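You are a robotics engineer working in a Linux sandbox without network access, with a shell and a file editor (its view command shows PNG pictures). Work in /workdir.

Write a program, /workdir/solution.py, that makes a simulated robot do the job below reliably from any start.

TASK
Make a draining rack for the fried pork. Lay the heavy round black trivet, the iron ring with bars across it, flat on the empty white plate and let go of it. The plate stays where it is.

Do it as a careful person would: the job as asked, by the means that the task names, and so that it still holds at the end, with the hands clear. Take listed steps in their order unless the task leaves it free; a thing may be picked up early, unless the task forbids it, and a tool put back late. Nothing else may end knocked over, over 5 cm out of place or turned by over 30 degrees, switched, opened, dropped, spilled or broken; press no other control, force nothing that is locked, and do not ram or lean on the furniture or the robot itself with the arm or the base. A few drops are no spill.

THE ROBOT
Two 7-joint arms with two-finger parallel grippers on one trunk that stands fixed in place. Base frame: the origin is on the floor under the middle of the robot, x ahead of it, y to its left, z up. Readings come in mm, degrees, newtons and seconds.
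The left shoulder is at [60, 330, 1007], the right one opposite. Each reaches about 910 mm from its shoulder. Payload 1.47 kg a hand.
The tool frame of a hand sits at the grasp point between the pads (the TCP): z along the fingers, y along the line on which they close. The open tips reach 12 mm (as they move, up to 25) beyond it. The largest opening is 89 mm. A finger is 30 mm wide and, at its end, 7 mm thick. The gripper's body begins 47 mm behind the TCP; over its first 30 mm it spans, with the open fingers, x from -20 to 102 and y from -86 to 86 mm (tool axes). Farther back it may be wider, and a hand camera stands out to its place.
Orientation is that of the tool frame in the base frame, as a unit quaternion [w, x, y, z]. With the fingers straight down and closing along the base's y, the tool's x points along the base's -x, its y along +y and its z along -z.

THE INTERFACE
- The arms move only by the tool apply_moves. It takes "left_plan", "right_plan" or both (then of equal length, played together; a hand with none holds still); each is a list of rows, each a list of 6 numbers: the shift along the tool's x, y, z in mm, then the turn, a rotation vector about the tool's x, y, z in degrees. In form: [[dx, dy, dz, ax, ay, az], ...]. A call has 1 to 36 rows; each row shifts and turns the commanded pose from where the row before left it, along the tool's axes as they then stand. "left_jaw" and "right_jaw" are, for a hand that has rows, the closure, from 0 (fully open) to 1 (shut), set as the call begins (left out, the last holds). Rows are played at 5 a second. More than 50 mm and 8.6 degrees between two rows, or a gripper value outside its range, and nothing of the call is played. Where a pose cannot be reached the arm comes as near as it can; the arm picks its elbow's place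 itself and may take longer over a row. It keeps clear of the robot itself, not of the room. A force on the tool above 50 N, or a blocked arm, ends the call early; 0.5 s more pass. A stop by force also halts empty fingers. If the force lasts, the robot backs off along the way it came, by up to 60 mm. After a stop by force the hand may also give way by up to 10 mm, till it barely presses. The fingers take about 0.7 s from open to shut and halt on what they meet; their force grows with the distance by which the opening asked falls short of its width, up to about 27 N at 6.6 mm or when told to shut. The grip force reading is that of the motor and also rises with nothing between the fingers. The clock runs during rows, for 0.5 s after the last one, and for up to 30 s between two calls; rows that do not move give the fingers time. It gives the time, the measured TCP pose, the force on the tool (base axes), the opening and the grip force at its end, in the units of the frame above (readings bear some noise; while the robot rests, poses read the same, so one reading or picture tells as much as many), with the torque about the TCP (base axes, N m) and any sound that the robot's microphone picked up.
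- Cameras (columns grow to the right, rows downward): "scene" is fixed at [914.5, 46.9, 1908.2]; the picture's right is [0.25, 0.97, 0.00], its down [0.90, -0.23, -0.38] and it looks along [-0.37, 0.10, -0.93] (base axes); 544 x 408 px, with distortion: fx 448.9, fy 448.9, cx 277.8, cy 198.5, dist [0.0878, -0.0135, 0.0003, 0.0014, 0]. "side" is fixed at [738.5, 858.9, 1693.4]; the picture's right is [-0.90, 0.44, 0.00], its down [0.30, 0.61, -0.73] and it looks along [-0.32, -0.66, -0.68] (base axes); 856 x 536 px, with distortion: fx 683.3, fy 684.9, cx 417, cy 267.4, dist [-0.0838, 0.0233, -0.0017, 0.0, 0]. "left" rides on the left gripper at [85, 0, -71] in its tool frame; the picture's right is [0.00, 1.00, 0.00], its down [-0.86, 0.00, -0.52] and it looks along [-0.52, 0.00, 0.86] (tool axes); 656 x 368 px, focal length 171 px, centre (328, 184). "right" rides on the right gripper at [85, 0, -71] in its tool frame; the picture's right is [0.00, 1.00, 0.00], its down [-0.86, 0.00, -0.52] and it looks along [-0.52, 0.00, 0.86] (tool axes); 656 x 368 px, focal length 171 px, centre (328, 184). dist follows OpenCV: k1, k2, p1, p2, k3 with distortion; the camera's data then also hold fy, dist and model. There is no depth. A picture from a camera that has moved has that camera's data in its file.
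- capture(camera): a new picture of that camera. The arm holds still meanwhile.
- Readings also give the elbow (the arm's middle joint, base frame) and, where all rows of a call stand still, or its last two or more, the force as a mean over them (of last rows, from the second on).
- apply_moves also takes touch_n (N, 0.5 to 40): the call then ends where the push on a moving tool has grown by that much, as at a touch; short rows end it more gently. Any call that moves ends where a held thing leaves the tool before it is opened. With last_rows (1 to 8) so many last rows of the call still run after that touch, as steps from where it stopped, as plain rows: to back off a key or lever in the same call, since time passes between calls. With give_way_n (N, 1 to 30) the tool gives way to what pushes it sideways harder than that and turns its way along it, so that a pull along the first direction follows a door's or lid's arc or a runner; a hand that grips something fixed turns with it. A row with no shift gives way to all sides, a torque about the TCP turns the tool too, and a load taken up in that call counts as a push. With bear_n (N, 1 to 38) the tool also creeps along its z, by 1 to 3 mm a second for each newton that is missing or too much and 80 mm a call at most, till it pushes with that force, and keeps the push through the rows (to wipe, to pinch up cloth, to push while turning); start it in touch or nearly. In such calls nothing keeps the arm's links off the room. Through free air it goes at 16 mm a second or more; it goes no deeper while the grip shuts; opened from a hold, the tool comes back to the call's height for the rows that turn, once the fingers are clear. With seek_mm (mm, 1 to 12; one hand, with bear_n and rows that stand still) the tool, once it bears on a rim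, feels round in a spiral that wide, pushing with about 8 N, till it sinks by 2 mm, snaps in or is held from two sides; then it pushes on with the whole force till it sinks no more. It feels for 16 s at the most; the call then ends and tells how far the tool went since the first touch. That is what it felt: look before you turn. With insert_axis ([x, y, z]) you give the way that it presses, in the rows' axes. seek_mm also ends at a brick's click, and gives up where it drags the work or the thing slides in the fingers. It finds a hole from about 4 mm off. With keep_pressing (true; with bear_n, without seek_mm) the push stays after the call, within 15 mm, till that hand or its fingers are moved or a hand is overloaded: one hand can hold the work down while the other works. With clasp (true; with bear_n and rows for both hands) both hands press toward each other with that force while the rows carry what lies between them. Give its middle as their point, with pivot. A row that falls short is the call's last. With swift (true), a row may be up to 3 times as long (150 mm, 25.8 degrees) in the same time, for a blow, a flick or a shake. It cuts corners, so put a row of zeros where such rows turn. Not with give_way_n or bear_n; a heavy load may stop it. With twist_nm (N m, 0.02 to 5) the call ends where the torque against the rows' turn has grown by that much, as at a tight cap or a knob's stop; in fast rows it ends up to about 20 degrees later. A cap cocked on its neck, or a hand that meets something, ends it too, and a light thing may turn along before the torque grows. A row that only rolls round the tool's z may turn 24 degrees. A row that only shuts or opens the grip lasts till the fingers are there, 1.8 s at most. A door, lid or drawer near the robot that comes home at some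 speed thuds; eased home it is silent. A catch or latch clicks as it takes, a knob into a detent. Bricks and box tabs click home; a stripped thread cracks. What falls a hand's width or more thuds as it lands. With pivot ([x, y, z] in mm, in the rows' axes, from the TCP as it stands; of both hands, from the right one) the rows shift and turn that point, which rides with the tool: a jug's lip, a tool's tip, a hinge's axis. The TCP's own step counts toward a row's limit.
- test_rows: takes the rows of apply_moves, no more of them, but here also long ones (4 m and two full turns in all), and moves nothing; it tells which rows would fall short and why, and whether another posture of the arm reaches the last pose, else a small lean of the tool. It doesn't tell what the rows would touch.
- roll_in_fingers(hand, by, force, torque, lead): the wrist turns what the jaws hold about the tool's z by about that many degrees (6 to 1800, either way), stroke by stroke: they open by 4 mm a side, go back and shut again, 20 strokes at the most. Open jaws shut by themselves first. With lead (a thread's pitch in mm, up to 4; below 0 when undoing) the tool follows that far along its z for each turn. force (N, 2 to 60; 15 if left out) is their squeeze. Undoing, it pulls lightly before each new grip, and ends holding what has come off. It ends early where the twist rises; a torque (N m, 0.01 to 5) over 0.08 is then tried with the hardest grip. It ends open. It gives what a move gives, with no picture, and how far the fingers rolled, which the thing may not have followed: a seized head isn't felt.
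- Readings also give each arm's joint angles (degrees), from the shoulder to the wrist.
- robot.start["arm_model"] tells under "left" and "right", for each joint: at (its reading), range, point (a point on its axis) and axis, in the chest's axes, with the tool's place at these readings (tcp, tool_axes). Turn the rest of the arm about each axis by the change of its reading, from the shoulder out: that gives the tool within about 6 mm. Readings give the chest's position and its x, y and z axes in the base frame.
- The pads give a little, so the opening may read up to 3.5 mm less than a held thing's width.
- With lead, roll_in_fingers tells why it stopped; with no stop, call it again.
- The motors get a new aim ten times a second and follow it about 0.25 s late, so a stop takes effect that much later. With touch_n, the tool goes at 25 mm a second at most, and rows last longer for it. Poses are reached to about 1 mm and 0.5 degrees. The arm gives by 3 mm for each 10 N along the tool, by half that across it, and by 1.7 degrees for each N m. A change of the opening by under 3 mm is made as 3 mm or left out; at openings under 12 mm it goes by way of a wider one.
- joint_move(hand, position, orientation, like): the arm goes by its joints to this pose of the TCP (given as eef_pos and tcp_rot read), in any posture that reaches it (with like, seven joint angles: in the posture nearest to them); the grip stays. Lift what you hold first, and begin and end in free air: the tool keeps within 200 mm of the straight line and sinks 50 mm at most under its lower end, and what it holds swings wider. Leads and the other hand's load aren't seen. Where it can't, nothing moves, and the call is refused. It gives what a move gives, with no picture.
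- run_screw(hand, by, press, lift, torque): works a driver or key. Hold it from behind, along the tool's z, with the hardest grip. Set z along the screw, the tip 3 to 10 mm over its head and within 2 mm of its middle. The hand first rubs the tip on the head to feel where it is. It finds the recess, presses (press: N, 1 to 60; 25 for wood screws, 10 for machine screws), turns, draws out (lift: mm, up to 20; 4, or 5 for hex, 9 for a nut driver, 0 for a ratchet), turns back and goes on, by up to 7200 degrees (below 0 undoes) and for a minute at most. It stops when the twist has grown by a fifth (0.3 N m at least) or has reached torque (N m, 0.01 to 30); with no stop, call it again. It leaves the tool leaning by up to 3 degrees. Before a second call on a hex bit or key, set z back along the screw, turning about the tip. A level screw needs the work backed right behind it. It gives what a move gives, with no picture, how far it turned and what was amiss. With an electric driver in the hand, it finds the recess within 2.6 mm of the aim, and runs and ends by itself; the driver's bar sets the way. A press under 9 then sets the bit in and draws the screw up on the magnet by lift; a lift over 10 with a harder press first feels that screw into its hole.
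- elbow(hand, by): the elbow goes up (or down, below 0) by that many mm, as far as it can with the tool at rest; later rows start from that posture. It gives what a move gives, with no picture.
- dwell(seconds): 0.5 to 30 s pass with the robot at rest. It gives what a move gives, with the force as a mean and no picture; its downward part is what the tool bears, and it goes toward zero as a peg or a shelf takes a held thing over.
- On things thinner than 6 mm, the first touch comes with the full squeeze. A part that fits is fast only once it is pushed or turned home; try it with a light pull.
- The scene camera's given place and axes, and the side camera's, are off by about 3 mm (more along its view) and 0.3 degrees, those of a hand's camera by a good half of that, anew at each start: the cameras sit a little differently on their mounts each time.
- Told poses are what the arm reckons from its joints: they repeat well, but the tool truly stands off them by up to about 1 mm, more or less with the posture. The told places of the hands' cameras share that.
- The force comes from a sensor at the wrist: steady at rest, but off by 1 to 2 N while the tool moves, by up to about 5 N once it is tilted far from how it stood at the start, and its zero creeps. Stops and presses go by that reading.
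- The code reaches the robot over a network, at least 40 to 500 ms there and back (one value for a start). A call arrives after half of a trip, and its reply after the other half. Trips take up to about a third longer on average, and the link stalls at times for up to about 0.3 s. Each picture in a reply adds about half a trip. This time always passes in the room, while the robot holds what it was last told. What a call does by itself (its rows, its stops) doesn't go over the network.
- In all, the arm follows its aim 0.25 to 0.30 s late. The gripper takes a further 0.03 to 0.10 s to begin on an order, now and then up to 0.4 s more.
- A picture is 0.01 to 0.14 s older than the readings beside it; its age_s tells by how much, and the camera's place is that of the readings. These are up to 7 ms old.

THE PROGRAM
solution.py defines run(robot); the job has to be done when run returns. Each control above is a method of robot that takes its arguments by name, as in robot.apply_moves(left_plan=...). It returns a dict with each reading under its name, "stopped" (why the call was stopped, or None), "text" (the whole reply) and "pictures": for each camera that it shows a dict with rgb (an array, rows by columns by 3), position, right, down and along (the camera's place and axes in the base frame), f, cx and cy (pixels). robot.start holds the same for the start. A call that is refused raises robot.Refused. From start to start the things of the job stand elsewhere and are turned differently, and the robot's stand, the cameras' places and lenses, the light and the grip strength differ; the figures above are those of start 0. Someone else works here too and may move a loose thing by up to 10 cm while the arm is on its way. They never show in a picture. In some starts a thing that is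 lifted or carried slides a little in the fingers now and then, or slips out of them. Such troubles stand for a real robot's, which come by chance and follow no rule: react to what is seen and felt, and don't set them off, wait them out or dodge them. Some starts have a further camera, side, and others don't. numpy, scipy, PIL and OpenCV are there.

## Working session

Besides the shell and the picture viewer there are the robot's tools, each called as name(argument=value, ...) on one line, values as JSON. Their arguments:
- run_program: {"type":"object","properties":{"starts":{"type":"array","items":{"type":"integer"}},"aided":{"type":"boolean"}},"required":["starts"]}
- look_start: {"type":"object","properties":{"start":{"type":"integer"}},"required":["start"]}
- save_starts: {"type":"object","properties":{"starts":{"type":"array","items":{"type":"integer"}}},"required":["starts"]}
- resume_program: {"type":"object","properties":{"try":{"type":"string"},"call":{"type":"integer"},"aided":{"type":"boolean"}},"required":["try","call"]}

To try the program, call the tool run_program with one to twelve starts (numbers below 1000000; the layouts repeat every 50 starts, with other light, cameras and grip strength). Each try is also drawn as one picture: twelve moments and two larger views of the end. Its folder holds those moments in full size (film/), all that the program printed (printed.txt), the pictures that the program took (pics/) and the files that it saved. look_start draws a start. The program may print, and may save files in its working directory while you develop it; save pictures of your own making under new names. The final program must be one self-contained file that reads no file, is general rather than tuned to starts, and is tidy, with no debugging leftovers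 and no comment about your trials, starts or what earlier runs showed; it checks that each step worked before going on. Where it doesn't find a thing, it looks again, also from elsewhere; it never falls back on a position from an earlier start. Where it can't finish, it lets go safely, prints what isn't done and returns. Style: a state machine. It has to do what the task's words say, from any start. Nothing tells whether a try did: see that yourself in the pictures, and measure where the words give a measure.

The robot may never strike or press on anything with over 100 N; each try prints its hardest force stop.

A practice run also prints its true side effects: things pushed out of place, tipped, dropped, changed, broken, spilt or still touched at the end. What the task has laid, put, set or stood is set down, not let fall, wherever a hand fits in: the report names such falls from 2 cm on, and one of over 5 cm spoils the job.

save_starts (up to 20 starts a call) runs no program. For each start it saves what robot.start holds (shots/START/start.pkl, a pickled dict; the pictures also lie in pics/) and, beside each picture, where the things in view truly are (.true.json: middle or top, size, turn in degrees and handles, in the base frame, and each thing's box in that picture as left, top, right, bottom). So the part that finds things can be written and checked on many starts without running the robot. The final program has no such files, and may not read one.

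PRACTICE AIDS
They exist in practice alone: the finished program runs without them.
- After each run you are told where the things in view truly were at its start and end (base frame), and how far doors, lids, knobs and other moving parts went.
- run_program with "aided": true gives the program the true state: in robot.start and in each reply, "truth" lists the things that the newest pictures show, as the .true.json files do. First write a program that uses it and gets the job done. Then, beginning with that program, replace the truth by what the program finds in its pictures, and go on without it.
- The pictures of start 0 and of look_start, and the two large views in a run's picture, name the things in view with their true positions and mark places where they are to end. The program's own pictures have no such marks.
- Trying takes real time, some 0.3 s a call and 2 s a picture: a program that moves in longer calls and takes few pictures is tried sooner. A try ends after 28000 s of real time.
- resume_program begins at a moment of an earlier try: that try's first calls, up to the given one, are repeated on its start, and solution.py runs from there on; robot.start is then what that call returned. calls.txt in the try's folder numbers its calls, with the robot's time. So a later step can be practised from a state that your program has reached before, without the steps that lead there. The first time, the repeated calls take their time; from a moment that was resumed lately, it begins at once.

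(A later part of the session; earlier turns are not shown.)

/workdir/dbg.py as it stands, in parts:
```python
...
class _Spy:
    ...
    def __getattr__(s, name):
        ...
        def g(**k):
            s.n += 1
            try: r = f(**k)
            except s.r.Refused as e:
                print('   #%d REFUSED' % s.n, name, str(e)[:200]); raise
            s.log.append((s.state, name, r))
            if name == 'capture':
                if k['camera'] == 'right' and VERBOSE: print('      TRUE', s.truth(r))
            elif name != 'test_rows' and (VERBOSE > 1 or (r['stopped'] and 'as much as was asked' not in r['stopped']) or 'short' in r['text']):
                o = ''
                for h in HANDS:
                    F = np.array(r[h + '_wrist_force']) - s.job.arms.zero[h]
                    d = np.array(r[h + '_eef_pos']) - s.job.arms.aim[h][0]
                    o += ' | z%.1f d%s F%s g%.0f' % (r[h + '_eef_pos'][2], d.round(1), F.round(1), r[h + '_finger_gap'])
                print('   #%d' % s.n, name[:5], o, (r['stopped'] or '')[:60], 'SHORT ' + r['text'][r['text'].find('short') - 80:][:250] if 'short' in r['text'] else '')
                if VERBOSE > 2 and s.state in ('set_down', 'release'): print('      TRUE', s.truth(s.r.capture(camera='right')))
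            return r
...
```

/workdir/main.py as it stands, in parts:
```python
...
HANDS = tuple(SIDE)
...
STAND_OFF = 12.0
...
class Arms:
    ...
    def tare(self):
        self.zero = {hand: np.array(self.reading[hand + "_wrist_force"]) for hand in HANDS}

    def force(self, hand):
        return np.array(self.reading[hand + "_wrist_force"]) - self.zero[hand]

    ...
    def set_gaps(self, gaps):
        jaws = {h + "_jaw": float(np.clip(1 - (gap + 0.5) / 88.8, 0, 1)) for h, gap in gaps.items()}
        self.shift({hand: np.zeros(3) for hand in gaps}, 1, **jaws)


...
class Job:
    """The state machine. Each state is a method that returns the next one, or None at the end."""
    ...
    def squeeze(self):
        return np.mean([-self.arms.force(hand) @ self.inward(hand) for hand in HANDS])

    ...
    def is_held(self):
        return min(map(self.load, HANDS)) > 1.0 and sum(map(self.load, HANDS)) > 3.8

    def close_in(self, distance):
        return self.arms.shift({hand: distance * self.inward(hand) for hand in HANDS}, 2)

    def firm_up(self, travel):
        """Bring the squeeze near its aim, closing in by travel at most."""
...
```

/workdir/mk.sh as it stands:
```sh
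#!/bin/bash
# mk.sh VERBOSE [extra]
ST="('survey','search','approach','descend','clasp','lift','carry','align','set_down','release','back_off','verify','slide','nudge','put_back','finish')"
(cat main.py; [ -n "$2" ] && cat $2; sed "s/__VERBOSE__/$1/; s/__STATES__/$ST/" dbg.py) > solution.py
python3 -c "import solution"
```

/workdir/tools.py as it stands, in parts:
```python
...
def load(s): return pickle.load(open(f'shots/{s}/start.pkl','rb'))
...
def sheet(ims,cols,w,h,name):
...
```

run_program(starts=[27,39,30,11,16,25], aided=true)

```text
start 27: the program ran to its end; ended at 53 s after 35 calls; force stops 0; side effects: none; picture: runs/011_start27/film.png
truly, at the start (base frame, mm): trivet middle [704.0, 172.0, 859.0], turned 154.0 degrees; side plate middle [771.0, -320.0, 860.0], turned 122.0 degrees
truly, at the end (base frame, mm): trivet middle [716.0, 70.0, 859.0], turned 155.0 degrees; side plate middle [771.0, -320.0, 860.0], turned 122.0 degrees; dial middle [850.0, 250.0, 898.0], turned to 0.0 degrees (shut 0.0, open 355.0); kitchen timer middle [850.0, 250.0, 867.0], turned -90.0 degrees; induction plate heat dial middle [954.0, -320.0, 887.0], turned to 210.0 degrees (shut 210.0, open 0.0); thin knotweed offcut middle [1043.0, 319.0, 873.0], turned 81.0 degrees; knotweed stub middle [1060.0, 277.0, 872.0], turned 98.0 degrees; knotweed piece middle [1057.0, 314.0, 876.0], turned 74.0 degrees; butt end of the stout knotweed shoot middle [1119.0, 175.0, 878.0], turned 96.0 degrees; knotweed piece middle [1083.0, 305.0, 876.0], turned 62.0 degrees
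truly, parts that move: dial turns from 0 (shut) to 355 (open) degrees: 0 at the start, 0 to 0 on the way, 0 at the end; induction plate heat dial turns from 210 (shut) to 0 (open) degrees: 210 at the start, 210 to 210 on the way, 210 at the end
      TRUE trivet[704.0, 172.0, 859.0] t0 z[850.0, 868.0] side p[771.0, -320.0, 860.0] t0 z[850.0, 870.0]
survey #0 t0 [705.2 168.9 850. ] [ 770.6 -321.8  850. ] 
approach #4 t11 [705.2 168.9 850. ] [ 770.6 -321.8  850. ] [(55, 15), (25, 25)] 20 20
      TRUE trivet[704.0, 172.0, 859.0] t0 z[850.0, 868.0] side p[771.0, -320.0, 860.0] t0 z[850.0, 870.0]
descend #7 t24 [704.  173.2 850. ] [ 770.6 -321.8  850. ] 
      TRUE trivet[704.0, 172.0, 859.0] t0 z[850.0, 868.0] side p[771.0, -320.0, 860.0] t0 z[850.0, 870.0]
clasp #14 t34 [704.1 173.  850. ] [ 770.6 -321.8  850. ] sq 7.5 load 0.1 1.3
lift #22 t39 [704.1 173.  886. ] [ 770.6 -321.8  850. ] sq 8.3 load 2.0 3.8
carry #25 t42 [718.3  67.  886. ] [ 770.6 -321.8  850. ] sq 8.9 load -0.8 6.4
set_down #26 t45 [718.3  67.  886. ] [ 770.6 -321.8  850. ] sq 9.0 load -0.5 -0.3
   #29 apply  | z905.3 d[ 0.8 -1.  -0.7] F[ 0.8  0.9 -2.6] g19 | z911.3 d[-0.6  1.1 -0.3] F[0.1 0.1 0. ] g42 stopped in row 5 (right hand): the held thing left the tool; 
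release #28 t52 [718.3  67.  886. ] [ 770.6 -321.8  850. ] 
      TRUE trivet[716.0, 70.0, 859.0] t0 z[850.0, 868.0] side p[771.0, -320.0, 860.0] t0 z[850.0, 870.0]
verify #31 t52 [718.3  67.  886. ] [ 770.6 -321.8  850. ]

start 39: the program ran to its end; ended at 74 s after 46 calls; force stops 0; side effects: none; picture: runs/011_start39/film.png
truly, at the start (base frame, mm): trivet middle [714.0, 275.0, 859.0], turned -42.0 degrees; side plate middle [766.0, -304.0, 860.0], turned 48.0 degrees
truly, at the end (base frame, mm): trivet middle [769.0, -303.0, 875.0], turned -18.0 degrees; side plate middle [765.0, -301.0, 860.0], turned 50.0 degrees; induction plate heat dial middle [954.0, -320.0, 887.0], turned to 210.0 degrees (shut 210.0, open 0.0); pork belly slice middle [962.0, -529.0, 854.0]; pork belly slice middle [989.0, -543.0, 859.0]; small steel tray middle [995.0, -535.0, 861.0], turned -90.0 degrees; pork belly slice middle [995.0, -542.0, 854.0]; pork belly slice middle [1028.0, -532.0, 854.0]; wooden spatula middle [1105.0, -525.0, 856.0], turned -88.0 degrees; induction plate middle [1130.0, -240.0, 882.0], turned -90.0 degrees; frying pan middle [1150.0, -322.0, 954.0], turned -90.0 degrees
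truly, parts that move: dial turns from 0 (shut) to 355 (open) degrees: 0 at the start, 0 to 0 on the way, 0 at the end; induction plate heat dial turns from 210 (shut) to 0 (open) degrees: 210 at the start, 210 to 210 on the way, 210 at the end
      TRUE trivet[714.0, 275.0, 859.0] t0 z[850.0, 868.0] side p[766.0, -304.0, 860.0] t0 z[850.0, 870.0]
survey #0 t0 [713.3 277.4 850. ] [ 766.1 -303.5  850. ] 
approach #4 t12 [713.3 277.4 850. ] [ 766.1 -303.5  850. ] [(55, 15), (30, 20)] -10 15
      TRUE trivet[714.0, 275.0, 859.0] t0 z[850.0, 868.0] side p[766.0, -304.0, 860.0] t0 z[850.0, 870.0]
descend #7 t25 [713.2 275.6 850. ] [ 766.1 -303.5  850. ] 
      TRUE trivet[714.0, 275.0, 859.0] t0 z[850.0, 868.0] side p[766.0, -304.0, 860.0] t0 z[850.0, 870.0]
clasp #14 t32 [714.  277.4 850. ] [ 766.1 -303.5  850. ] sq 8.7 load 2.6 1.0
lift #20 t37 [714.  277.4 886. ] [ 766.1 -303.5  850. ] sq 8.4 load 2.8 2.8
carry #22 t54 [ 766.1 -303.5  886. ] [ 766.1 -303.5  850. ] sq 10.2 load 3.6 2.0
      TRUE trivet[767.0, -306.0, 894.0] t3 z[879.0, 909.0] side p[766.0, -304.0, 860.0] t0 z[850.0, 870.0]
align #29 t56 [ 764.8 -303.4  886. ] [ 764.8 -303.4  850. ] sq 10.4 load 3.1 2.0
set_down #32 t66 [ 764.8 -303.4  886. ] [ 764.8 -303.4  850. ] sq 10.0 load -0.4 -0.5
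release #39 t73 [ 764.8 -303.4  886. ] [ 764.8 -303.4  850. ] 
      TRUE trivet[769.0, -303.0, 875.0] t2 z[863.0, 886.0] side p[765.0, -301.0, 860.0] t0 z[850.0, 870.0]
verify #42 t73 [ 764.8 -303.4  886. ] [ 764.8 -303.4  850. ]

start 30: the program ran to its end; ended at 55 s after 34 calls; force stops 0; side effects: none; picture: runs/011_start30/film.png
truly, at the start (base frame, mm): trivet middle [696.0, 388.0, 859.0], turned 102.0 degrees; side plate middle [720.0, 30.0, 860.0], turned 164.0 degrees
truly, at the end (base frame, mm): trivet middle [682.0, 368.0, 859.0], turned 102.0 degrees; side plate middle [720.0, 30.0, 860.0], turned 164.0 degrees; dial middle [850.0, 300.0, 898.0], turned to 0.0 degrees (shut 0.0, open 355.0); kitchen timer middle [850.0, 300.0, 867.0], turned -90.0 degrees; thin knotweed offcut middle [1043.0, 369.0, 873.0], turned 81.0 degrees; knotweed piece middle [1057.0, 364.0, 876.0], turned 74.0 degrees; knotweed stub middle [1060.0, 327.0, 872.0], turned 98.0 degrees; knotweed piece middle [1083.0, 355.0, 876.0], turned 62.0 degrees
truly, parts that move: dial turns from 0 (shut) to 355 (open) degrees: 0 at the start, 0 to 0 on the way, 0 at the end
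      TRUE trivet[696.0, 388.0, 859.0] t0 z[850.0, 868.0] side p[720.0, 30.0, 860.0] t0 z[850.0, 870.0]
survey #0 t0 [693.4 388.4 850. ] [718.3  30.8 850. ] 
approach #4 t11 [693.4 388.4 850. ] [718.3  30.8 850. ] [(25, 10), (55, 5)] -20 -20
      TRUE trivet[696.0, 388.0, 859.0] t0 z[850.0, 868.0] side p[720.0, 30.0, 860.0] t0 z[850.0, 870.0]
descend #7 t25 [695.5 385.6 850. ] [718.3  30.8 850. ] 
      TRUE trivet[696.0, 388.0, 859.0] t0 z[850.0, 868.0] side p[720.0, 30.0, 860.0] t0 z[850.0, 870.0]
clasp #14 t37 [694.6 386.3 850. ] [718.3  30.8 850. ] sq 10.2 load 5.1 -1.7
lift #22 t39 [694.6 386.3 862. ] [718.3  30.8 850. ] sq 10.9 load 6.6 -1.1
set_down #23 t46 [694.6 386.3 862. ] [718.3  30.8 850. ] sq 8.9 load -0.0 -2.0
   #29 apply  | z893.5 d[-0.2 -0.6 -0.1] F[-0.3 -0.2 -0.3] g42 | z892.3 d[ 0.2 -0.5 -0. ] F[ 0.  -0.3 -1.8] g19 stopped in row 13 (right hand): the held thing left the tool 
release #27 t54 [694.6 386.3 862. ] [718.3  30.8 850. ] 
      TRUE trivet[682.0, 368.0, 859.0] t0 z[850.0, 868.0] side p[720.0, 30.0, 860.0] t0 z[850.0, 870.0]
verify #30 t54 [694.6 386.3 862. ] [718.3  30.8 850. ]

start 11: the program ran to its end; ended at 71 s after 41 calls; force stops 0; side effects: none; picture: runs/011_start11/film.png
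truly, at the start (base frame, mm): trivet middle [596.0, 272.0, 859.0], turned -101.0 degrees; side plate middle [604.0, 42.0, 860.0], turned 180.0 degrees
truly, at the end (base frame, mm): trivet middle [606.0, 43.0, 875.0], turned -101.0 degrees; side plate middle [604.0, 42.0, 860.0], turned -180.0 degrees; dial middle [750.0, 200.0, 898.0], turned to 0.0 degrees (shut 0.0, open 355.0); kitchen timer middle [750.0, 200.0, 867.0], turned -90.0 degrees; thin knotweed offcut middle [943.0, 269.0, 873.0], turned 81.0 degrees; knotweed stub middle [960.0, 227.0, 872.0], turned 98.0 degrees; knotweed piece middle [957.0, 264.0, 876.0], turned 74.0 degrees; induction plate heat dial middle [853.0, -370.0, 887.0], turned to 210.0 degrees (shut 210.0, open 0.0); knotweed piece middle [983.0, 255.0, 876.0], turned 62.0 degrees; knotweed piece middle [974.0, 301.0, 875.0], turned 139.0 degrees; butt end of the stout knotweed shoot middle [1019.0, 125.0, 878.0], turned 96.0 degrees; second length of the stout knotweed shoot middle [1019.0, 200.0, 878.0], turned 82.0 degrees; knotweed piece middle [1005.0, 282.0, 874.0], turned 98.0 degrees
truly, parts that move: dial turns from 0 (shut) to 355 (open) degrees: 0 at the start, 0 to 0 on the way, 0 at the end; induction plate heat dial turns from 210 (shut) to 0 (open) degrees: 210 at the start, 210 to 210 on the way, 210 at the end
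      TRUE trivet[596.0, 272.0, 859.0] t0 z[850.0, 868.0] side p[604.0, 42.0, 860.0] t0 z[850.0, 870.0]
survey #0 t0 [595.9 268.5 850. ] [601.9  40.7 850. ] 
approach #4 t12 [595.9 268.5 850. ] [601.9  40.7 850. ] [(35, 0), (30, 0)] 5 5
      TRUE trivet[596.0, 272.0, 859.0] t0 z[850.0, 868.0] side p[604.0, 42.0, 860.0] t0 z[850.0, 870.0]
descend #7 t27 [598.1 273.1 850. ] [601.9  40.7 850. ] 
      TRUE trivet[596.0, 272.0, 859.0] t0 z[850.0, 868.0] side p[604.0, 42.0, 860.0] t0 z[850.0, 870.0]
clasp #14 t34 [598.8 273.3 850. ] [601.9  40.7 850. ] sq 7.6 load 0.5 -1.9
lift #19 t41 [598.8 273.3 886. ] [601.9  40.7 850. ] sq 8.8 load 2.9 2.5
carry #22 t49 [601.9  40.7 886. ] [601.9  40.7 850. ] sq 9.3 load 3.1 2.8
      TRUE trivet[600.0, 40.0, 892.0] t1 z[881.0, 903.0] side p[604.0, 42.0, 860.0] t0 z[850.0, 870.0]
align #25 t51 [605.6  43.4 886. ] [605.6  43.4 850. ] sq 8.9 load 2.9 2.6
set_down #28 t61 [605.6  43.4 886. ] [605.6  43.4 850. ] sq 9.5 load -0.6 -0.7
release #34 t69 [605.6  43.4 886. ] [605.6  43.4 850. ] 
      TRUE trivet[606.0, 43.0, 875.0] t1 z[864.0, 885.0] side p[604.0, 42.0, 860.0] t0 z[850.0, 870.0]
verify #37 t69 [605.6  43.4 886. ] [605.6  43.4 850. ]

start 16: the program ran to its end; ended at 65 s after 44 calls; force stops 0; side effects: none; picture: runs/011_start16/film.png
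truly, at the start (base frame, mm): trivet middle [603.0, 135.0, 859.0], turned -155.0 degrees; side plate middle [667.0, -232.0, 860.0], turned 72.0 degrees
truly, at the end (base frame, mm): trivet middle [666.0, -231.0, 875.0], turned -155.0 degrees; side plate middle [666.0, -231.0, 860.0], turned 72.0 degrees; induction plate heat dial middle [854.0, -320.0, 887.0], turned to 210.0 degrees (shut 210.0, open 0.0); pork belly slice middle [862.0, -529.0, 854.0]; top larder cabinet drawer middle [786.0, -402.0, 722.0], slid to 0.0 (shut 0.0, open 495.0); small steel tray middle [895.0, -535.0, 861.0], turned -90.0 degrees; pork belly slice middle [889.0, -543.0, 859.0]; pork belly slice middle [895.0, -542.0, 854.0]; pork belly slice middle [928.0, -532.0, 854.0]; induction plate middle [1030.0, -240.0, 882.0], turned -90.0 degrees; frying pan middle [1050.0, -322.0, 954.0], turned -90.0 degrees; dial middle [750.0, 250.0, 898.0], turned to 0.0 degrees (shut 0.0, open 355.0); kitchen timer middle [750.0, 250.0, 867.0], turned -90.0 degrees; wooden spatula middle [1005.0, -525.0, 856.0], turned -88.0 degrees; second larder cabinet drawer middle [786.0, -402.0, 578.0], slid to 0.0 (shut 0.0, open 495.0)
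truly, parts that move: dial turns from 0 (shut) to 355 (open) degrees: 0 at the start, 0 to 0 on the way, 0 at the end; induction plate heat dial turns from 210 (shut) to 0 (open) degrees: 210 at the start, 210 to 210 on the way, 210 at the end; right pan cupboard door turns from 0 (shut) to 108 (open) degrees: 0 at the start, 0 to 0 on the way, 0 at the end; top larder cabinet drawer slides from 0 (shut) to 495 (open) mm: 0 at the start, 0 to 0 on the way, 0 at the end; second larder cabinet drawer slides from 0 (shut) to 495 (open) mm: 0 at the start, 0 to 0 on the way, 0 at the end
      TRUE trivet[603.0, 135.0, 859.0] t0 z[850.0, 868.0] side p[667.0, -232.0, 860.0] t0 z[850.0, 870.0]
survey #0 t0 [602.2 137.4 850. ] [ 666.6 -229.8  850. ] 
approach #4 t10 [602.2 137.4 850. ] [ 666.6 -229.8  850. ] [(35, 0), (35, 0)] 5 5
      TRUE trivet[603.0, 135.0, 859.0] t0 z[850.0, 868.0] side p[667.0, -232.0, 860.0] t0 z[850.0, 870.0]
descend #7 t23 [602.2 135.2 850. ] [ 666.6 -229.8  850. ] 
      TRUE trivet[603.0, 135.0, 859.0] t0 z[850.0, 868.0] side p[667.0, -232.0, 860.0] t0 z[850.0, 870.0]
clasp #14 t30 [602.5 135.1 850. ] [ 666.6 -229.8  850. ] sq 8.1 load 1.3 1.8
lift #20 t35 [602.5 135.1 886. ] [ 666.6 -229.8  850. ] sq 7.8 load 2.7 2.7
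carry #22 t46 [ 666.6 -229.8  886. ] [ 666.6 -229.8  850. ] sq 9.2 load 2.8 2.6
      TRUE trivet[667.0, -232.0, 892.0] t10 z[865.0, 920.0] side p[667.0, -232.0, 860.0] t0 z[850.0, 870.0]
align #27 t46 [ 676.4 -230.3  886. ] [ 666.6 -229.8  850. ] sq 9.2 load 2.8 2.6
set_down #29 t57 [ 676.4 -230.3  886. ] [ 666.6 -229.8  850. ] sq 8.6 load -0.7 -2.3
release #37 t64 [ 676.4 -230.3  886. ] [ 666.6 -229.8  850. ] 
      TRUE trivet[666.0, -231.0, 875.0] t0 z[865.0, 884.0] side p[666.0, -231.0, 860.0] t0 z[850.0, 870.0]
verify #40 t64 [ 676.4 -230.3  886. ] [ 666.6 -229.8  850. ]

start 25: the program ran to its end; ended at 103 s after 55 calls; force stops 0; side effects: none; picture: runs/011_start25/film.png
truly, at the start (base frame, mm): trivet middle [596.0, 136.0, 859.0], turned 174.0 degrees; side plate middle [676.0, -150.0, 860.0], turned 17.0 degrees
truly, at the end (base frame, mm): trivet middle [677.0, -150.0, 875.0], turned 168.0 degrees; side plate middle [676.0, -150.0, 860.0], turned 17.0 degrees; induction plate heat dial middle [853.0, -370.0, 887.0], turned to 210.0 degrees (shut 210.0, open 0.0); dial middle [750.0, 200.0, 898.0], turned to 0.0 degrees (shut 0.0, open 355.0); kitchen timer middle [750.0, 200.0, 867.0], turned -90.0 degrees; induction plate middle [1030.0, -290.0, 882.0], turned -90.0 degrees; frying pan middle [1050.0, -372.0, 954.0], turned -90.0 degrees; butt end of the stout knotweed shoot middle [1019.0, 125.0, 878.0], turned 96.0 degrees; knotweed stub middle [960.0, 227.0, 872.0], turned 98.0 degrees; pork belly slice middle [862.0, -579.0, 854.0]; butt end of the slender knotweed shoot middle [1039.0, 127.0, 878.0], turned 95.0 degrees; thin knotweed offcut middle [943.0, 269.0, 873.0], turned 81.0 degrees; small steel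 tray middle [895.0, -585.0, 861.0], turned -90.0 degrees; knotweed piece middle [957.0, 264.0, 876.0], turned 74.0 degrees; second length of the stout knotweed shoot middle [1019.0, 200.0, 878.0], turned 82.0 degrees; knotweed piece middle [983.0, 255.0, 876.0], turned 62.0 degrees
truly, parts that move: dial turns from 0 (shut) to 355 (open) degrees: 0 at the start, 0 to 0 on the way, 0 at the end; induction plate heat dial turns from 210 (shut) to 0 (open) degrees: 210 at the start, 210 to 210 on the way, 210 at the end
      TRUE trivet[596.0, 136.0, 859.0] t0 z[850.0, 868.0] side p[676.0, -150.0, 860.0] t0 z[850.0, 870.0]
survey #0 t0 [594.4 136.1 850. ] [ 675.6 -150.5  850. ] 
approach #4 t13 [594.4 136.1 850. ] [ 675.6 -150.5  850. ] [(35, 0), (35, 0)] -5 -5
      TRUE trivet[596.0, 136.0, 859.0] t0 z[850.0, 868.0] side p[676.0, -150.0, 860.0] t0 z[850.0, 870.0]
descend #7 t20 [597.1 134.1 850. ] [ 675.6 -150.5  850. ] 
back_off #10 t23 [597.1 134.1 850. ] [ 675.6 -150.5  850. ] 
      TRUE trivet[619.0, 208.0, 859.0] t0 z[850.0, 868.0] side p[676.0, -150.0, 860.0] t0 z[850.0, 870.0]
survey #11 t23 [620.3 205.4 850. ] [ 677.  -151.7  850. ] 
approach #15 t33 [620.3 205.4 850. ] [ 677.  -151.7  850. ] [(35, 0), (35, 0)] -5 -5
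      TRUE trivet[619.0, 208.0, 859.0] t0 z[850.0, 868.0] side p[676.0, -150.0, 860.0] t0 z[850.0, 870.0]
descend #18 t48 [620.4 206.7 850. ] [ 677.  -151.7  850. ] 
      TRUE trivet[619.0, 208.0, 859.0] t0 z[850.0, 868.0] side p[676.0, -150.0, 860.0] t0 z[850.0, 870.0]
clasp #25 t58 [618.8 207.3 850. ] [ 677.  -151.7  850. ] sq 9.0 load 2.6 0.4
lift #31 t63 [618.8 207.3 886. ] [ 677.  -151.7  850. ] sq 8.6 load 3.0 2.7
carry #33 t77 [ 677.  -151.7  886. ] [ 677.  -151.7  850. ] sq 8.3 load 2.9 2.0
      TRUE trivet[678.0, -153.0, 895.0] t1 z[883.0, 907.0] side p[676.0, -150.0, 860.0] t0 z[850.0, 870.0]
align #38 t80 [ 677.1 -150.4  886. ] [ 677.1 -150.4  850. ] sq 8.2 load 2.8 2.4
set_down #41 t92 [ 677.1 -150.4  886. ] [ 677.1 -150.4  850. ] sq 8.4 load -0.3 -0.8
release #48 t100 [ 677.1 -150.4  886. ] [ 677.1 -150.4  850. ] 
      TRUE trivet[677.0, -150.0, 875.0] t0 z[865.0, 884.0] side p[676.0, -150.0, 860.0] t0 z[850.0, 870.0]
verify #51 t100 [ 677.1 -150.4  886. ] [ 677.1 -150.4  850. ]
```

```bash
cd /workdir && cat > lg.py <<'EOF'
import sys,glob
from tools import *
np.set_printoptions(suppress=True,precision=2)
def log(run): return pickle.load(open(glob.glob(f'runs/{run}*/log.pkl')[0],'rb'))
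if __name__=='__main__':
  L=log(sys.argv[1]); z=None
  for i,(st,name,r) in enumerate(L):
    if name=='capture':
        if 'right' in r['pictures']: print(i,st,'TRUE',[(t['centre'],t['tilt'],t['yaw']) for t in r.get('truth',[]) if t['name']=='trivet'])
        continue
    if name=='test_rows': continue
    print(i,st,r['time'],*['| %s F%s M%s g%s %s'%(r[h+'_eef_pos'],r[h+'_wrist_force'],r[h+'_moment'],r[h+'_finger_gap'],r[h+'_gripper_force']) for h in('left','right')],(r['stopped'] or '')[:30], [l for l in r['text'].split('\n') if 'sound' in l or 'heard' in l])
EOF
python3 lg.py 011_start16 | sed -n '10,40p'; python3 - <<'EOF'
from lg import *
ims=[]
for run in ('011_start16','011_start39','011_start11'):
    L=log(run)
    for st,name,r in L:
        if name=='capture' and st in('clasp','align'):
            for k,v in r['pictures'].items(): ims.append((run[4:]+st+k,v['rgb']))
sheet(ims,4,492,276,'a.png')
print(L[30][2]['text'])
EOF
```

```text
13 descend 21.9 | [593.6, 233.9, 885.1] F[0.9, -0.2, 0.3] M[0.08, 0.14, -0.06] g28.8 0.1 | [611.2, 37.0, 882.4] F[0.1, -0.3, 0.7] M[0.01, 0.05, 0.02] g29.7 0.1 stopped in row 7 (right hand): []
14 descend 23.4 | [593.6, 233.9, 885.1] F[0.9, -0.2, 0.2] M[0.08, 0.14, -0.07] g28.8 0.0 | [611.2, 37.0, 885.2] F[0.4, -0.3, -0.1] M[0.07, 0.05, 0.02] g29.7 0.1  []
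16 clasp TRUE [([603.0, 135.0, 859.0], 0, -155.0)]
17 clasp 24.9 | [593.6, 233.9, 885.1] F[1.0, -0.2, 0.2] M[0.06, 0.15, -0.07] g28.8 0.0 | [611.2, 37.0, 885.2] F[0.3, -0.3, -0.1] M[0.07, 0.04, 0.02] g29.7 0.2  []
18 clasp 27.5 | [595.5, 222.8, 884.7] F[0.2, 3.1, -0.3] M[0.15, 0.15, -0.08] g29.1 1.7 | [610.9, 48.5, 884.4] F[0.9, -3.7, -1.2] M[-0.01, 0.05, 0.02] g30.5 1.9  []
19 clasp 29.0 | [595.4, 221.8, 884.3] F[0.5, 5.6, -1.5] M[0.2, 0.15, -0.1] g30.0 3.2 | [611.6, 49.6, 883.9] F[0.4, -5.9, -1.1] M[-0.1, 0.02, -0.01] g30.8 3.2  []
20 clasp 30.4 | [595.9, 220.9, 883.5] F[-0.5, 8.1, -1.1] M[0.27, 0.15, -0.09] g30.5 4.3 | [612.8, 50.0, 883.1] F[1.2, -8.0, -1.9] M[-0.12, 0.0, 0.0] g31.1 4.3  []
21 lift 32.2 | [596.1, 220.9, 895.0] F[-0.2, 7.8, -2.4] M[0.23, 0.12, -0.08] g30.5 4.4 | [612.6, 50.1, 893.8] F[1.0, -7.9, -2.7] M[-0.15, 0.01, -0.01] g31.1 3.9  []
22 lift 34.6 | [596.2, 220.6, 919.3] F[0.0, 7.8, -2.5] M[0.22, 0.17, -0.11] g30.5 3.9 | [612.3, 49.9, 918.5] F[1.4, -7.8, -2.8] M[-0.13, 0.03, 0.01] g31.1 4.4  []
23 carry 37.4 | [614.8, 114.6, 918.1] F[-0.2, 7.9, -2.3] M[0.22, 0.14, -0.09] g30.5 3.7 | [630.7, -55.9, 918.4] F[1.1, -7.6, -2.7] M[-0.15, 0.0, -0.01] g31.1 4.0  []
24 carry 40.2 | [634.4, 7.9, 917.3] F[-0.1, 7.3, -2.5] M[0.2, 0.14, -0.08] g30.5 4.0 | [648.3, -162.9, 917.9] F[1.2, -7.5, -2.7] M[-0.1, 0.03, 0.01] g31.1 3.6  []
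25 carry 41.5 | [634.9, 8.1, 917.1] F[-0.2, 8.9, -2.4] M[0.23, 0.14, -0.09] g30.5 4.7 | [648.4, -162.4, 918.1] F[1.3, -8.8, -2.8] M[-0.13, 0.04, 0.0] g31.6 4.4  []
26 carry 44.3 | [653.2, -98.3, 916.0] F[-0.2, 9.3, -2.7] M[0.21, 0.13, -0.09] g30.5 4.2 | [666.0, -268.4, 918.4] F[1.4, -9.3, -2.5] M[-0.13, 0.05, 0.02] g31.6 4.5  []
27 carry 46.1 | [661.7, -145.9, 915.1] F[0.0, 9.1, -2.6] M[0.24, 0.15, -0.1] g30.5 4.6 | [674.2, -316.1, 917.3] F[1.1, -9.3, -2.7] M[-0.12, 0.02, -0.01] g31.6 4.5  []
29 align TRUE [([667.0, -232.0, 892.0], 10, -156.0)]
30 set_down 48.5 | [661.3, -146.2, 903.2] F[-0.1, 8.7, -2.3] M[0.22, 0.15, -0.09] g30.5 4.8 | [674.0, -315.9, 906.1] F[1.1, -8.7, -2.4] M[-0.16, 0.01, -0.01] g31.6 4.7  []
31 set_down 49.8 | [661.8, -145.8, 901.9] F[-0.1, 8.7, -2.5] M[0.25, 0.14, -0.09] g30.5 5.1 | [674.0, -315.7, 904.0] F[1.2, -8.8, -2.8] M[-0.13, 0.03, 0.01] g31.6 4.4  []
32 set_down 51.0 | [662.0, -146.2, 900.9] F[-0.4, 8.8, -2.0] M[0.23, 0.12, -0.07] g30.5 4.8 | [674.4, -316.0, 902.4] F[1.1, -9.1, -2.6] M[-0.14, 0.01, -0.01] g31.6 4.5  []
33 set_down 52.2 | [662.2, -146.1, 900.5] F[-0.6, 9.2, -0.9] M[0.21, 0.12, -0.09] g30.5 4.2 | [673.6, -315.9, 900.9] F[1.0, -9.4, -2.7] M[-0.13, 0.01, -0.02] g31.6 4.7  []
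34 set_down 53.4 | [662.4, -146.3, 900.3] F[-0.7, 8.9, 0.1] M[0.23, 0.11, -0.08] g30.5 4.5 | [674.1, -316.2, 900.4] F[0.9, -9.1, -1.9] M[-0.17, 0.03, -0.01] g31.6 4.5  []
35 set_down 54.6 | [662.4, -146.3, 900.4] F[-0.7, 8.9, 0.1] M[0.24, 0.11, -0.08] g30.5 3.9 | [674.3, -316.3, 900.5] F[0.1, -9.0, -0.4] M[-0.19, 0.07, 0.0] g31.1 4.1  []
36 set_down 55.9 | [662.4, -146.3, 900.4] F[-0.5, 8.8, -0.1] M[0.22, 0.12, -0.08] g30.5 4.2 | [674.3, -316.3, 900.4] F[0.6, -9.1, 2.2] M[-0.25, 0.07, 0.0] g31.1 3.8  []
37 set_down 57.1 | [662.3, -146.2, 900.3] F[0.6, 8.2, 0.9] M[0.24, 0.08, -0.08] g30.0 3.3 | [674.3, -316.3, 900.4] F[0.6, -9.1, 2.2] M[-0.25, 0.04, 0.0] g31.1 3.7  []
38 release 58.9 | [659.4, -144.9, 899.9] F[1.5, 0.5, -0.1] M[0.05, 0.06, -0.06] g28.8 0.3 | [675.2, -316.7, 900.1] F[1.4, -2.9, 1.7] M[-0.07, 0.01, 0.02] g30.0 1.0  []
39 release 62.1 | [657.6, -127.7, 910.2] F[0.7, 0.0, 0.3] M[0.04, 0.11, -0.06] g28.8 0.1 | [675.7, -332.3, 908.1] F[0.4, 0.0, -0.1] M[0.01, 0.06, 0.03] g29.7 0.1  []
40 release 64.1 | [657.6, -127.6, 1003.3] F[0.7, 0.0, 0.3] M[0.06, 0.11, -0.07] g28.8 0.1 | [675.4, -332.0, 1002.2] F[0.4, -0.1, -0.2] M[0.04, 0.05, 0.03] g29.7 0.1  []
42 verify TRUE [([666.0, -231.0, 875.0], 0, -155.0)]
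time: 55.0
left_eef_pos: [600.4, 130.9, 904.5]
left_tcp_rot: [0.295, 0.954, 0.045, 0.011]
left_wrist_force: [-2.2, 8.4, -3.0]
left_mean force: [-2.15, 8.33, -3.16]
left_moment: [0.3, 0.0, -0.09]
left_finger_gap: 32.0
left_gripper_force: 4.4
left_joint angles: [-8.9, 20.0, 21.2, 109.7, 36.3, 47.7, -8.1]
left_elbow: [207.1, 334.0, 1266.0]
right_eef_pos: [618.4, -39.8, 906.2]
right_tcp_rot: [-0.253, 0.967, 0.037, -0.009]
right_wrist_force: [2.2, -8.8, -2.2]
right_mean force: [2.02, -8.8, -2.29]
right_moment: [-0.29, 0.0, -0.04]
right_finger_gap: 37.2
right_gripper_force: 4.8
right_joint angles: [8.3, 29.3, 13.4, 93.5, 27.6, 53.0, -0.7]
right_elbow: [244.1, -291.1, 1237.1]
left joints allow a turn about the tool's z of: [230.0, -190.0]
right joints allow a turn about the tool's z of: [180.0, -220.0]
chest position: [0.2, 0.1, 1006.9]
chest axes: [[1.0, 0.0, -0.0001], [0.0, 1.0, 0.0], [0.0001, 0.0, 1.0]]
```

View /workdir/a.png

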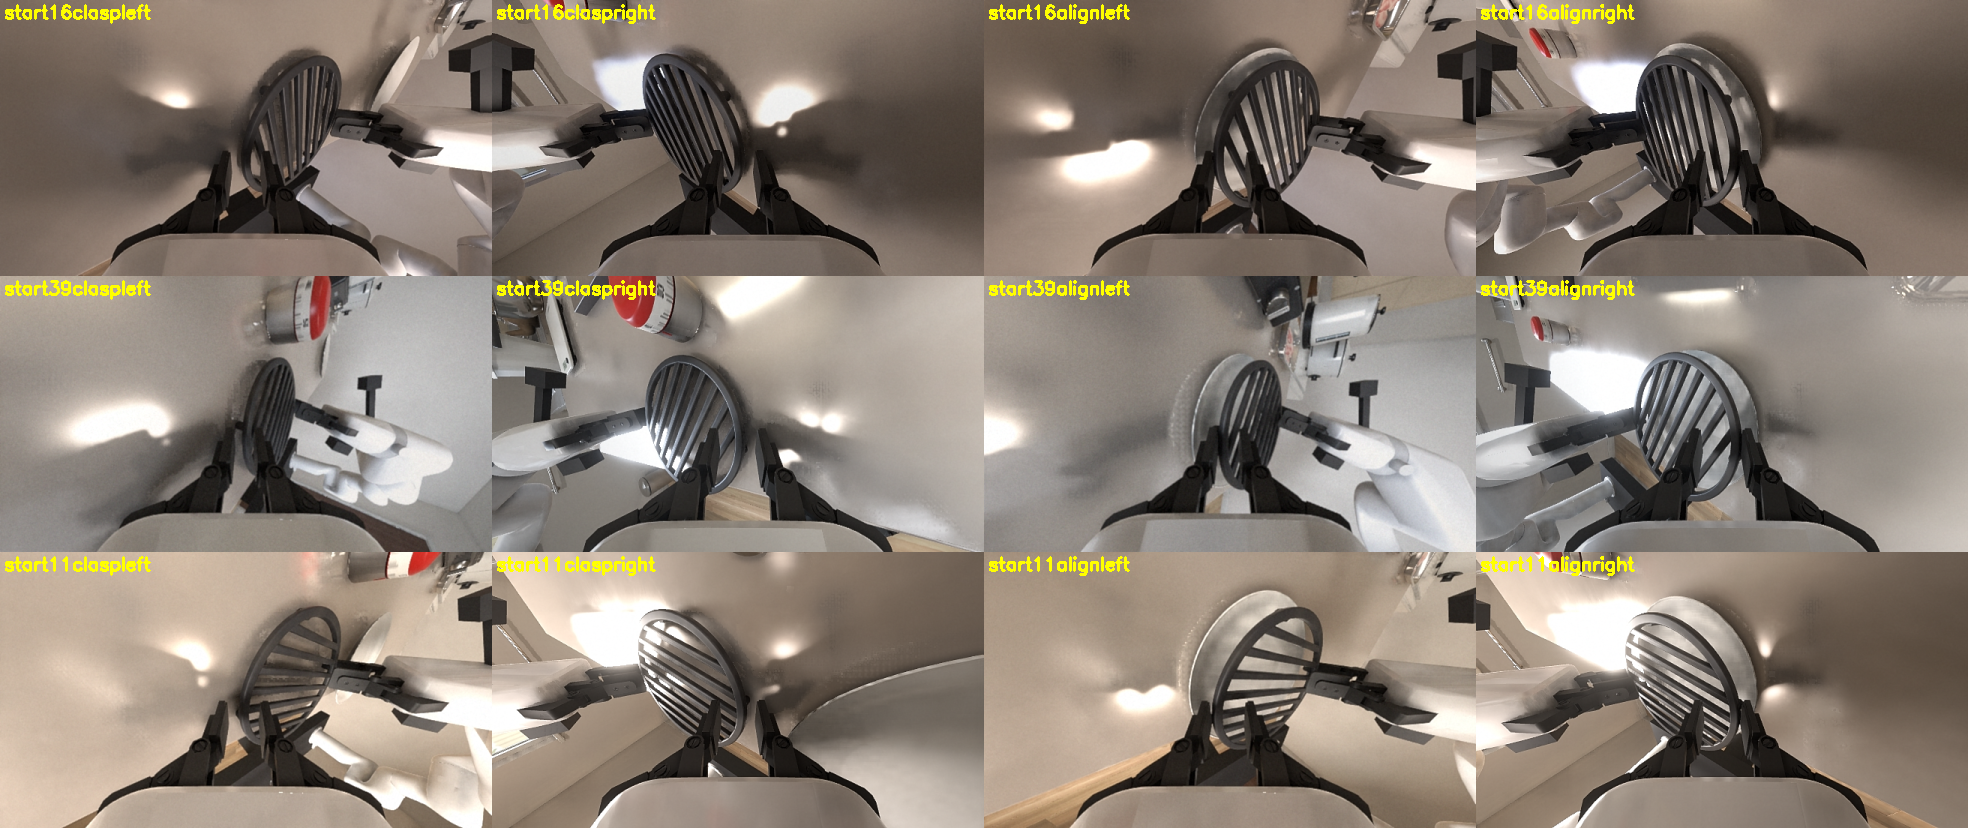

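```bash
cd /workdir && python3 - <<'EOF'
s=open('main.py').read()
s=s.replace('''        return np.array(self.reading[hand + "_wrist_force"]) - self.zero[hand]''','''        return self.raw_force(hand) - self.zero[hand]''')
s=s.replace('''        self.zero = {hand: np.array(self.reading[hand + "_wrist_force"]) for hand in HANDS}
''','''        self.zero = {hand: self.raw_force(hand) for hand in HANDS}

    def raw_force(self, hand):
        return np.array(self.reading.get(hand + "_mean force", self.reading[hand + "_wrist_force"]))
''')
s=s.replace('''return min(map(self.load, HANDS)) > 1.0 and sum(map(self.load, HANDS)) > 3.8''','''return sum(map(self.load, HANDS)) > 3.8 and self.squeeze() > 3''')
open('main.py','w').write(s)
s=open('dbg.py').read()
s=s.replace("""g%.0f' % (r[h + '_eef_pos'][2], d.round(1), F.round(1), r[h + '_finger_gap'])""","""g%.1f/%.0f' % (r[h + '_eef_pos'][2], d.round(1), F.round(1), r[h + '_finger_gap'], r[h + '_gripper_force'])""")
s=s.replace("s.state in ('set_down', 'release')","s.state in ('clasp', 'lift', 'carry', 'set_down', 'release')")
open('dbg.py','w').write(s)
EOF
cat > x1.py <<'EOF'

def _clasp(self):
    before = self.trivet.copy()
    self.arms.tare()
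    self.close_in(STAND_OFF + 6)
    self.gaps = {h: s.gap for h, s in self.hold.stances.items()}
    for i in range(4):
        loose = [h for h in HANDS if self.arms.reading[h + '_gripper_force'] < 9]
        if not loose: break
        for h in loose: self.gaps[h] -= 3.2
        self.arms.set_gaps(self.gaps)
    self.firm_up(5)
    return self.lift
Job.clasp = _clasp
_rel = Job.release
def _release(self):
    self.arms.set_gaps({h: s.gap for h, s in self.hold.stances.items()})
    return _rel(self)
Job.release = _release
EOF
./mk.sh 3 x1.py
```

```text
(no output)
```

run_program(starts=[16,27], aided=true)

```text
start 16: the program ran to its end; ended at 84 s after 75 calls; force stops 0; side effects: trivet doesn't lie flat; picture: runs/012_start16/film.png
truly, at the start (base frame, mm): trivet middle [603.0, 135.0, 859.0], turned -155.0 degrees; side plate middle [667.0, -232.0, 860.0], turned 72.0 degrees
truly, at the end (base frame, mm): trivet middle [665.0, -119.0, 866.0], turned -157.0 degrees; side plate middle [667.0, -232.0, 860.0], turned 72.0 degrees; induction plate heat dial middle [854.0, -320.0, 887.0], turned to 210.0 degrees (shut 210.0, open 0.0); dial middle [750.0, 250.0, 898.0], turned to 0.0 degrees (shut 0.0, open 355.0); kitchen timer middle [750.0, 250.0, 867.0], turned -90.0 degrees; top larder cabinet drawer middle [786.0, -402.0, 722.0], slid to 0.0 (shut 0.0, open 495.0); induction plate middle [1030.0, -240.0, 882.0], turned -90.0 degrees; frying pan middle [1050.0, -322.0, 954.0], turned -90.0 degrees; pork belly slice middle [862.0, -529.0, 854.0]; small steel tray middle [895.0, -535.0, 861.0], turned -90.0 degrees; pork belly slice middle [889.0, -543.0, 859.0]; pork belly slice middle [895.0, -542.0, 854.0]; pork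 belly slice middle [928.0, -532.0, 854.0]
truly, parts that move: dial turns from 0 (shut) to 355 (open) degrees: 0 at the start, 0 to 0 on the way, 0 at the end; induction plate heat dial turns from 210 (shut) to 0 (open) degrees: 210 at the start, 210 to 210 on the way, 210 at the end; top larder cabinet drawer slides from 0 (shut) to 495 (open) mm: 0 at the start, 0 to 0 on the way, 0 at the end; second larder cabinet drawer slides from 0 (shut) to 495 (open) mm: 0 at the start, 0 to 0 on the way, 0 at the end
.3  1.8 -3. ] g20.7/2 | z903.4 d[ 2.6 -5.5 -3.4] F[ 1.  -1.8 -2.3] g17.1/2 stopped in row 3 (right hand): the held thing left the tool; 
      TRUE trivet[670.0, -118.0, 877.0] t6 z[857.0, 897.0] side p[667.0, -232.0, 860.0] t0 z[850.0, 870.0]
   #41 apply  | z899.3 d[ 0.1 -0.1  1.5] F[-1.2  2.1 -2.8] g20.7/1 | z903.1 d[ 3.5 -5.6 -2.2] F[ 1.5 -2.1 -1.8] g17.1/2  
      TRUE trivet[670.0, -118.0, 876.0] t5 z[857.0, 896.0] side p[667.0, -232.0, 860.0] t0 z[850.0, 870.0]
   #42 apply  | z897.2 d[0.7 0.6 0.9] F[-1.6  3.  -2.8] g21.3/2 | z901.3 d[ 3.2 -6.6 -2.5] F[ 1.9 -2.7  0.2] g17.6/4  
      TRUE trivet[670.0, -119.0, 874.0] t5 z[855.0, 894.0] side p[667.0, -232.0, 860.0] t0 z[850.0, 870.0]
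   #43 apply  | z897.5 d[ 0.  -0.7  2.7] F[-0.1  0.2  0.1] g20.4/0 | z902.7 d[ 3.4 -5.3 -1.1] F[ 1.9 -0.5  1.4] g15.7/26 stopped in row 3 (right hand): the held thing left the tool; 
      TRUE trivet[667.0, -118.0, 868.0] t7 z[849.0, 888.0] side p[667.0, -232.0, 860.0] t0 z[850.0, 870.0]
   #44 apply  | z896.5 d[-0.1  0.4  0.5] F[-0.9  1.3 -0.1] g20.4/1 | z900.4 d[ 3.1 -5.2 -1.9] F[ 0.3 -0.1  0.6] g16.8/2 stopped in row 2 (right hand): the held thing left the tool; 
      TRUE trivet[665.0, -119.0, 866.0] t7 z[844.0, 889.0] side p[667.0, -232.0, 860.0] t0 z[850.0, 871.0]
set_down #37 t75 [ 665.9 -116.3  886. ] [ 665.3 -232.3  850. ] sq 0.9 load 0.1 -0.6
   #45 apply  | z896.8 d[ 0.  -0.4  0.3] F[-0.1  0.1  0.1] g29.7/0 | z900.4 d[-0.1  0.   0. ] F[0.2 0.2 0.1] g28.8/0  
      TRUE trivet[665.0, -119.0, 866.0] t7 z[844.0, 889.0] side p[667.0, -232.0, 860.0] t0 z[850.0, 871.0]
   #46 apply  | z896.8 d[ 0.  -0.4  0.3] F[-0.2  0.2  0. ] g29.7/0 | z900.4 d[-0.1  0.   0. ] F[0.  0.1 0.1] g28.8/0  
      TRUE trivet[665.0, -119.0, 866.0] t7 z[844.0, 889.0] side p[667.0, -232.0, 860.0] t0 z[850.0, 871.0]
   #47 apply  | z907.8 d[ 0.6 -0.5  0.9] F[-0.1  0.2 -0.1] g29.7/0 | z910.4 d[-0.4  0.1 -0.4] F[0.2 0.2 0.1] g28.8/0  
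      TRUE trivet[665.0, -119.0, 866.0] t7 z[844.0, 889.0] side p[667.0, -232.0, 860.0] t0 z[850.0, 871.0]
   #48 apply  | z1006.3 d[0.5 0.2 1.3] F[-0.3  0.2  0. ] g29.7/0 | z1004.7 d[-0.8  0.2 -0.3] F[ 0.  -0.1 -0. ] g28.8/0  
      TRUE trivet[665.0, -119.0, 866.0] t7 z[844.0, 889.0] side p[667.0, -232.0, 860.0] t0 z[850.0, 871.0]
release #44 t83 [ 665.9 -116.3  886. ] [ 665.3 -232.3  850. ] 
      TRUE trivet[665.0, -119.0, 866.0] t7 z[844.0, 889.0] side p[667.0, -232.0, 860.0] t0 z[850.0, 871.0]
verify #48 t83 [ 665.9 -116.3  886. ] [ 665.3 -232.3  850. ]

start 27: the program ran to its end; ended at 62 s after 56 calls; force stops 0; side effects: none; picture: runs/012_start27/film.png
truly, at the start (base frame, mm): trivet middle [704.0, 172.0, 859.0], turned 154.0 degrees; side plate middle [771.0, -320.0, 860.0], turned 122.0 degrees
truly, at the end (base frame, mm): trivet middle [718.0, 69.0, 859.0], turned 153.0 degrees; side plate middle [771.0, -320.0, 860.0], turned 122.0 degrees; dial middle [850.0, 250.0, 898.0], turned to 0.0 degrees (shut 0.0, open 355.0); kitchen timer middle [850.0, 250.0, 867.0], turned -90.0 degrees; induction plate heat dial middle [954.0, -320.0, 887.0], turned to 210.0 degrees (shut 210.0, open 0.0); thin knotweed offcut middle [1043.0, 319.0, 873.0], turned 81.0 degrees; knotweed stub middle [1060.0, 277.0, 872.0], turned 98.0 degrees; knotweed piece middle [1057.0, 314.0, 876.0], turned 74.0 degrees; knotweed piece middle [1083.0, 305.0, 876.0], turned 62.0 degrees; butt end of the stout knotweed shoot middle [1119.0, 175.0, 878.0], turned 96.0 degrees; knotweed piece middle [1074.0, 351.0, 875.0], turned 139.0 degrees
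truly, parts that move: dial turns from 0 (shut) to 355 (open) degrees: 0 at the start, 0 to 0 on the way, 0 at the end; induction plate heat dial turns from 210 (shut) to 0 (open) degrees: 210 at the start, 210 to 210 on the way, 210 at the end
1.2 4.0
   #25 apply  | z915.6 d[ 1.   7.4 -0.7] F[ 0.8  0.4 -1. ] g11.1/21 | z917.8 d[ 1.2 -5.5 -5.1] F[-0.3  0.   0.4] g29.7/0 stopped in row 11 (right hand): the held thing left the tool 
      TRUE trivet[717.0, 71.0, 878.0] t15 z[837.0, 918.0] side p[771.0, -320.0, 860.0] t0 z[850.0, 870.0]
carry #24 t46 [718.3  67.  886. ] [ 770.6 -321.8  850. ] sq 8.5 load 0.5 3.6
   #26 apply  | z903.1 d[-0.3  0.4 -0.5] F[-0.1  0.9 -2.2] g12.9/2 | z906.1 d[ 1.1 -2.6  0.3] F[-0.3 -0.2  0.6] g29.7/0  
      TRUE trivet[718.0, 70.0, 871.0] t11 z[840.0, 902.0] side p[771.0, -320.0, 860.0] t0 z[850.0, 870.0]
   #27 apply  | z901.7 d[-0.4  0.5 -0.4] F[-0.1  0.7 -2.1] g13.2/2 | z906.3 d[ 1.2 -2.6  0.5] F[-0.3 -0.1  0.7] g29.7/0  
      TRUE trivet[718.0, 70.0, 870.0] t10 z[840.0, 900.0] side p[771.0, -320.0, 860.0] t0 z[850.0, 870.0]
   #28 apply  | z900.5 d[ 0.   0.  -0.1] F[-0.2  0.6 -2.3] g13.2/2 | z906.2 d[ 1.2 -2.6  0.4] F[-0.4 -0.1  0.7] g29.7/0  
      TRUE trivet[718.0, 69.0, 870.0] t10 z[841.0, 898.0] side p[771.0, -320.0, 860.0] t0 z[850.0, 870.0]
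   #29 apply  | z898.6 d[ 0.2 -0.2 -0.5] F[-0.3  0.9 -0. ] g13.2/2 | z906.2 d[ 1.2 -2.6  0.4] F[-0.4  0.1  0.7] g29.7/0  
      TRUE trivet[718.0, 69.0, 869.0] t9 z[841.0, 896.0] side p[771.0, -320.0, 860.0] t0 z[850.0, 870.0]
set_down #25 t53 [718.3  67.  886. ] [ 770.6 -321.8  850. ] sq 0.4 load 0.1 -0.6
   #30 apply  | z898.4 d[ 0.3 -0.1 -0.7] F[-0.3  0.  -2.3] g18.3/1 | z906.2 d[ 1.2 -2.6  0.4] F[-0.3 -0.1  0.6] g42.3/0  
      TRUE trivet[718.0, 69.0, 867.0] t8 z[843.0, 892.0] side p[771.0, -320.0, 860.0] t0 z[850.0, 870.0]
   #31 apply  | z898.4 d[ 0.3 -0.1 -0.7] F[-0.1  0.2 -2.4] g18.3/1 | z906.2 d[ 1.2 -2.6  0.4] F[-0.4 -0.1  0.6] g42.3/0  
      TRUE trivet[718.0, 69.0, 867.0] t8 z[843.0, 892.0] side p[771.0, -320.0, 860.0] t0 z[850.0, 870.0]
   #32 apply  | z909.5 d[-0.2 -0.6 -0. ] F[ 0.  -0.2 -0. ] g18.0/0 | z916.9 d[ 1.5 -2.3  0.7] F[-0.3  0.   0.3] g42.3/0  
      TRUE trivet[718.0, 69.0, 859.0] t0 z[850.0, 868.0] side p[771.0, -320.0, 860.0] t0 z[850.0, 870.0]
   #33 apply  | z1005.5 d[ 0.3 -1.2  0.5] F[ 0.   0.1 -0.1] g18.0/0 | z1005.5 d[ 0.8 -2.4  0.5] F[-0.1  0.2  0.5] g42.3/0  
      TRUE trivet[718.0, 69.0, 859.0] t0 z[850.0, 868.0] side p[771.0, -320.0, 860.0] t0 z[850.0, 870.0]
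release #29 t62 [718.3  67.  886. ] [ 770.6 -321.8  850. ] 
      TRUE trivet[718.0, 69.0, 859.0] t0 z[850.0, 868.0] side p[771.0, -320.0, 860.0] t0 z[850.0, 870.0]
verify #33 t62 [718.3  67.  886. ] [ 770.6 -321.8  850. ]
```

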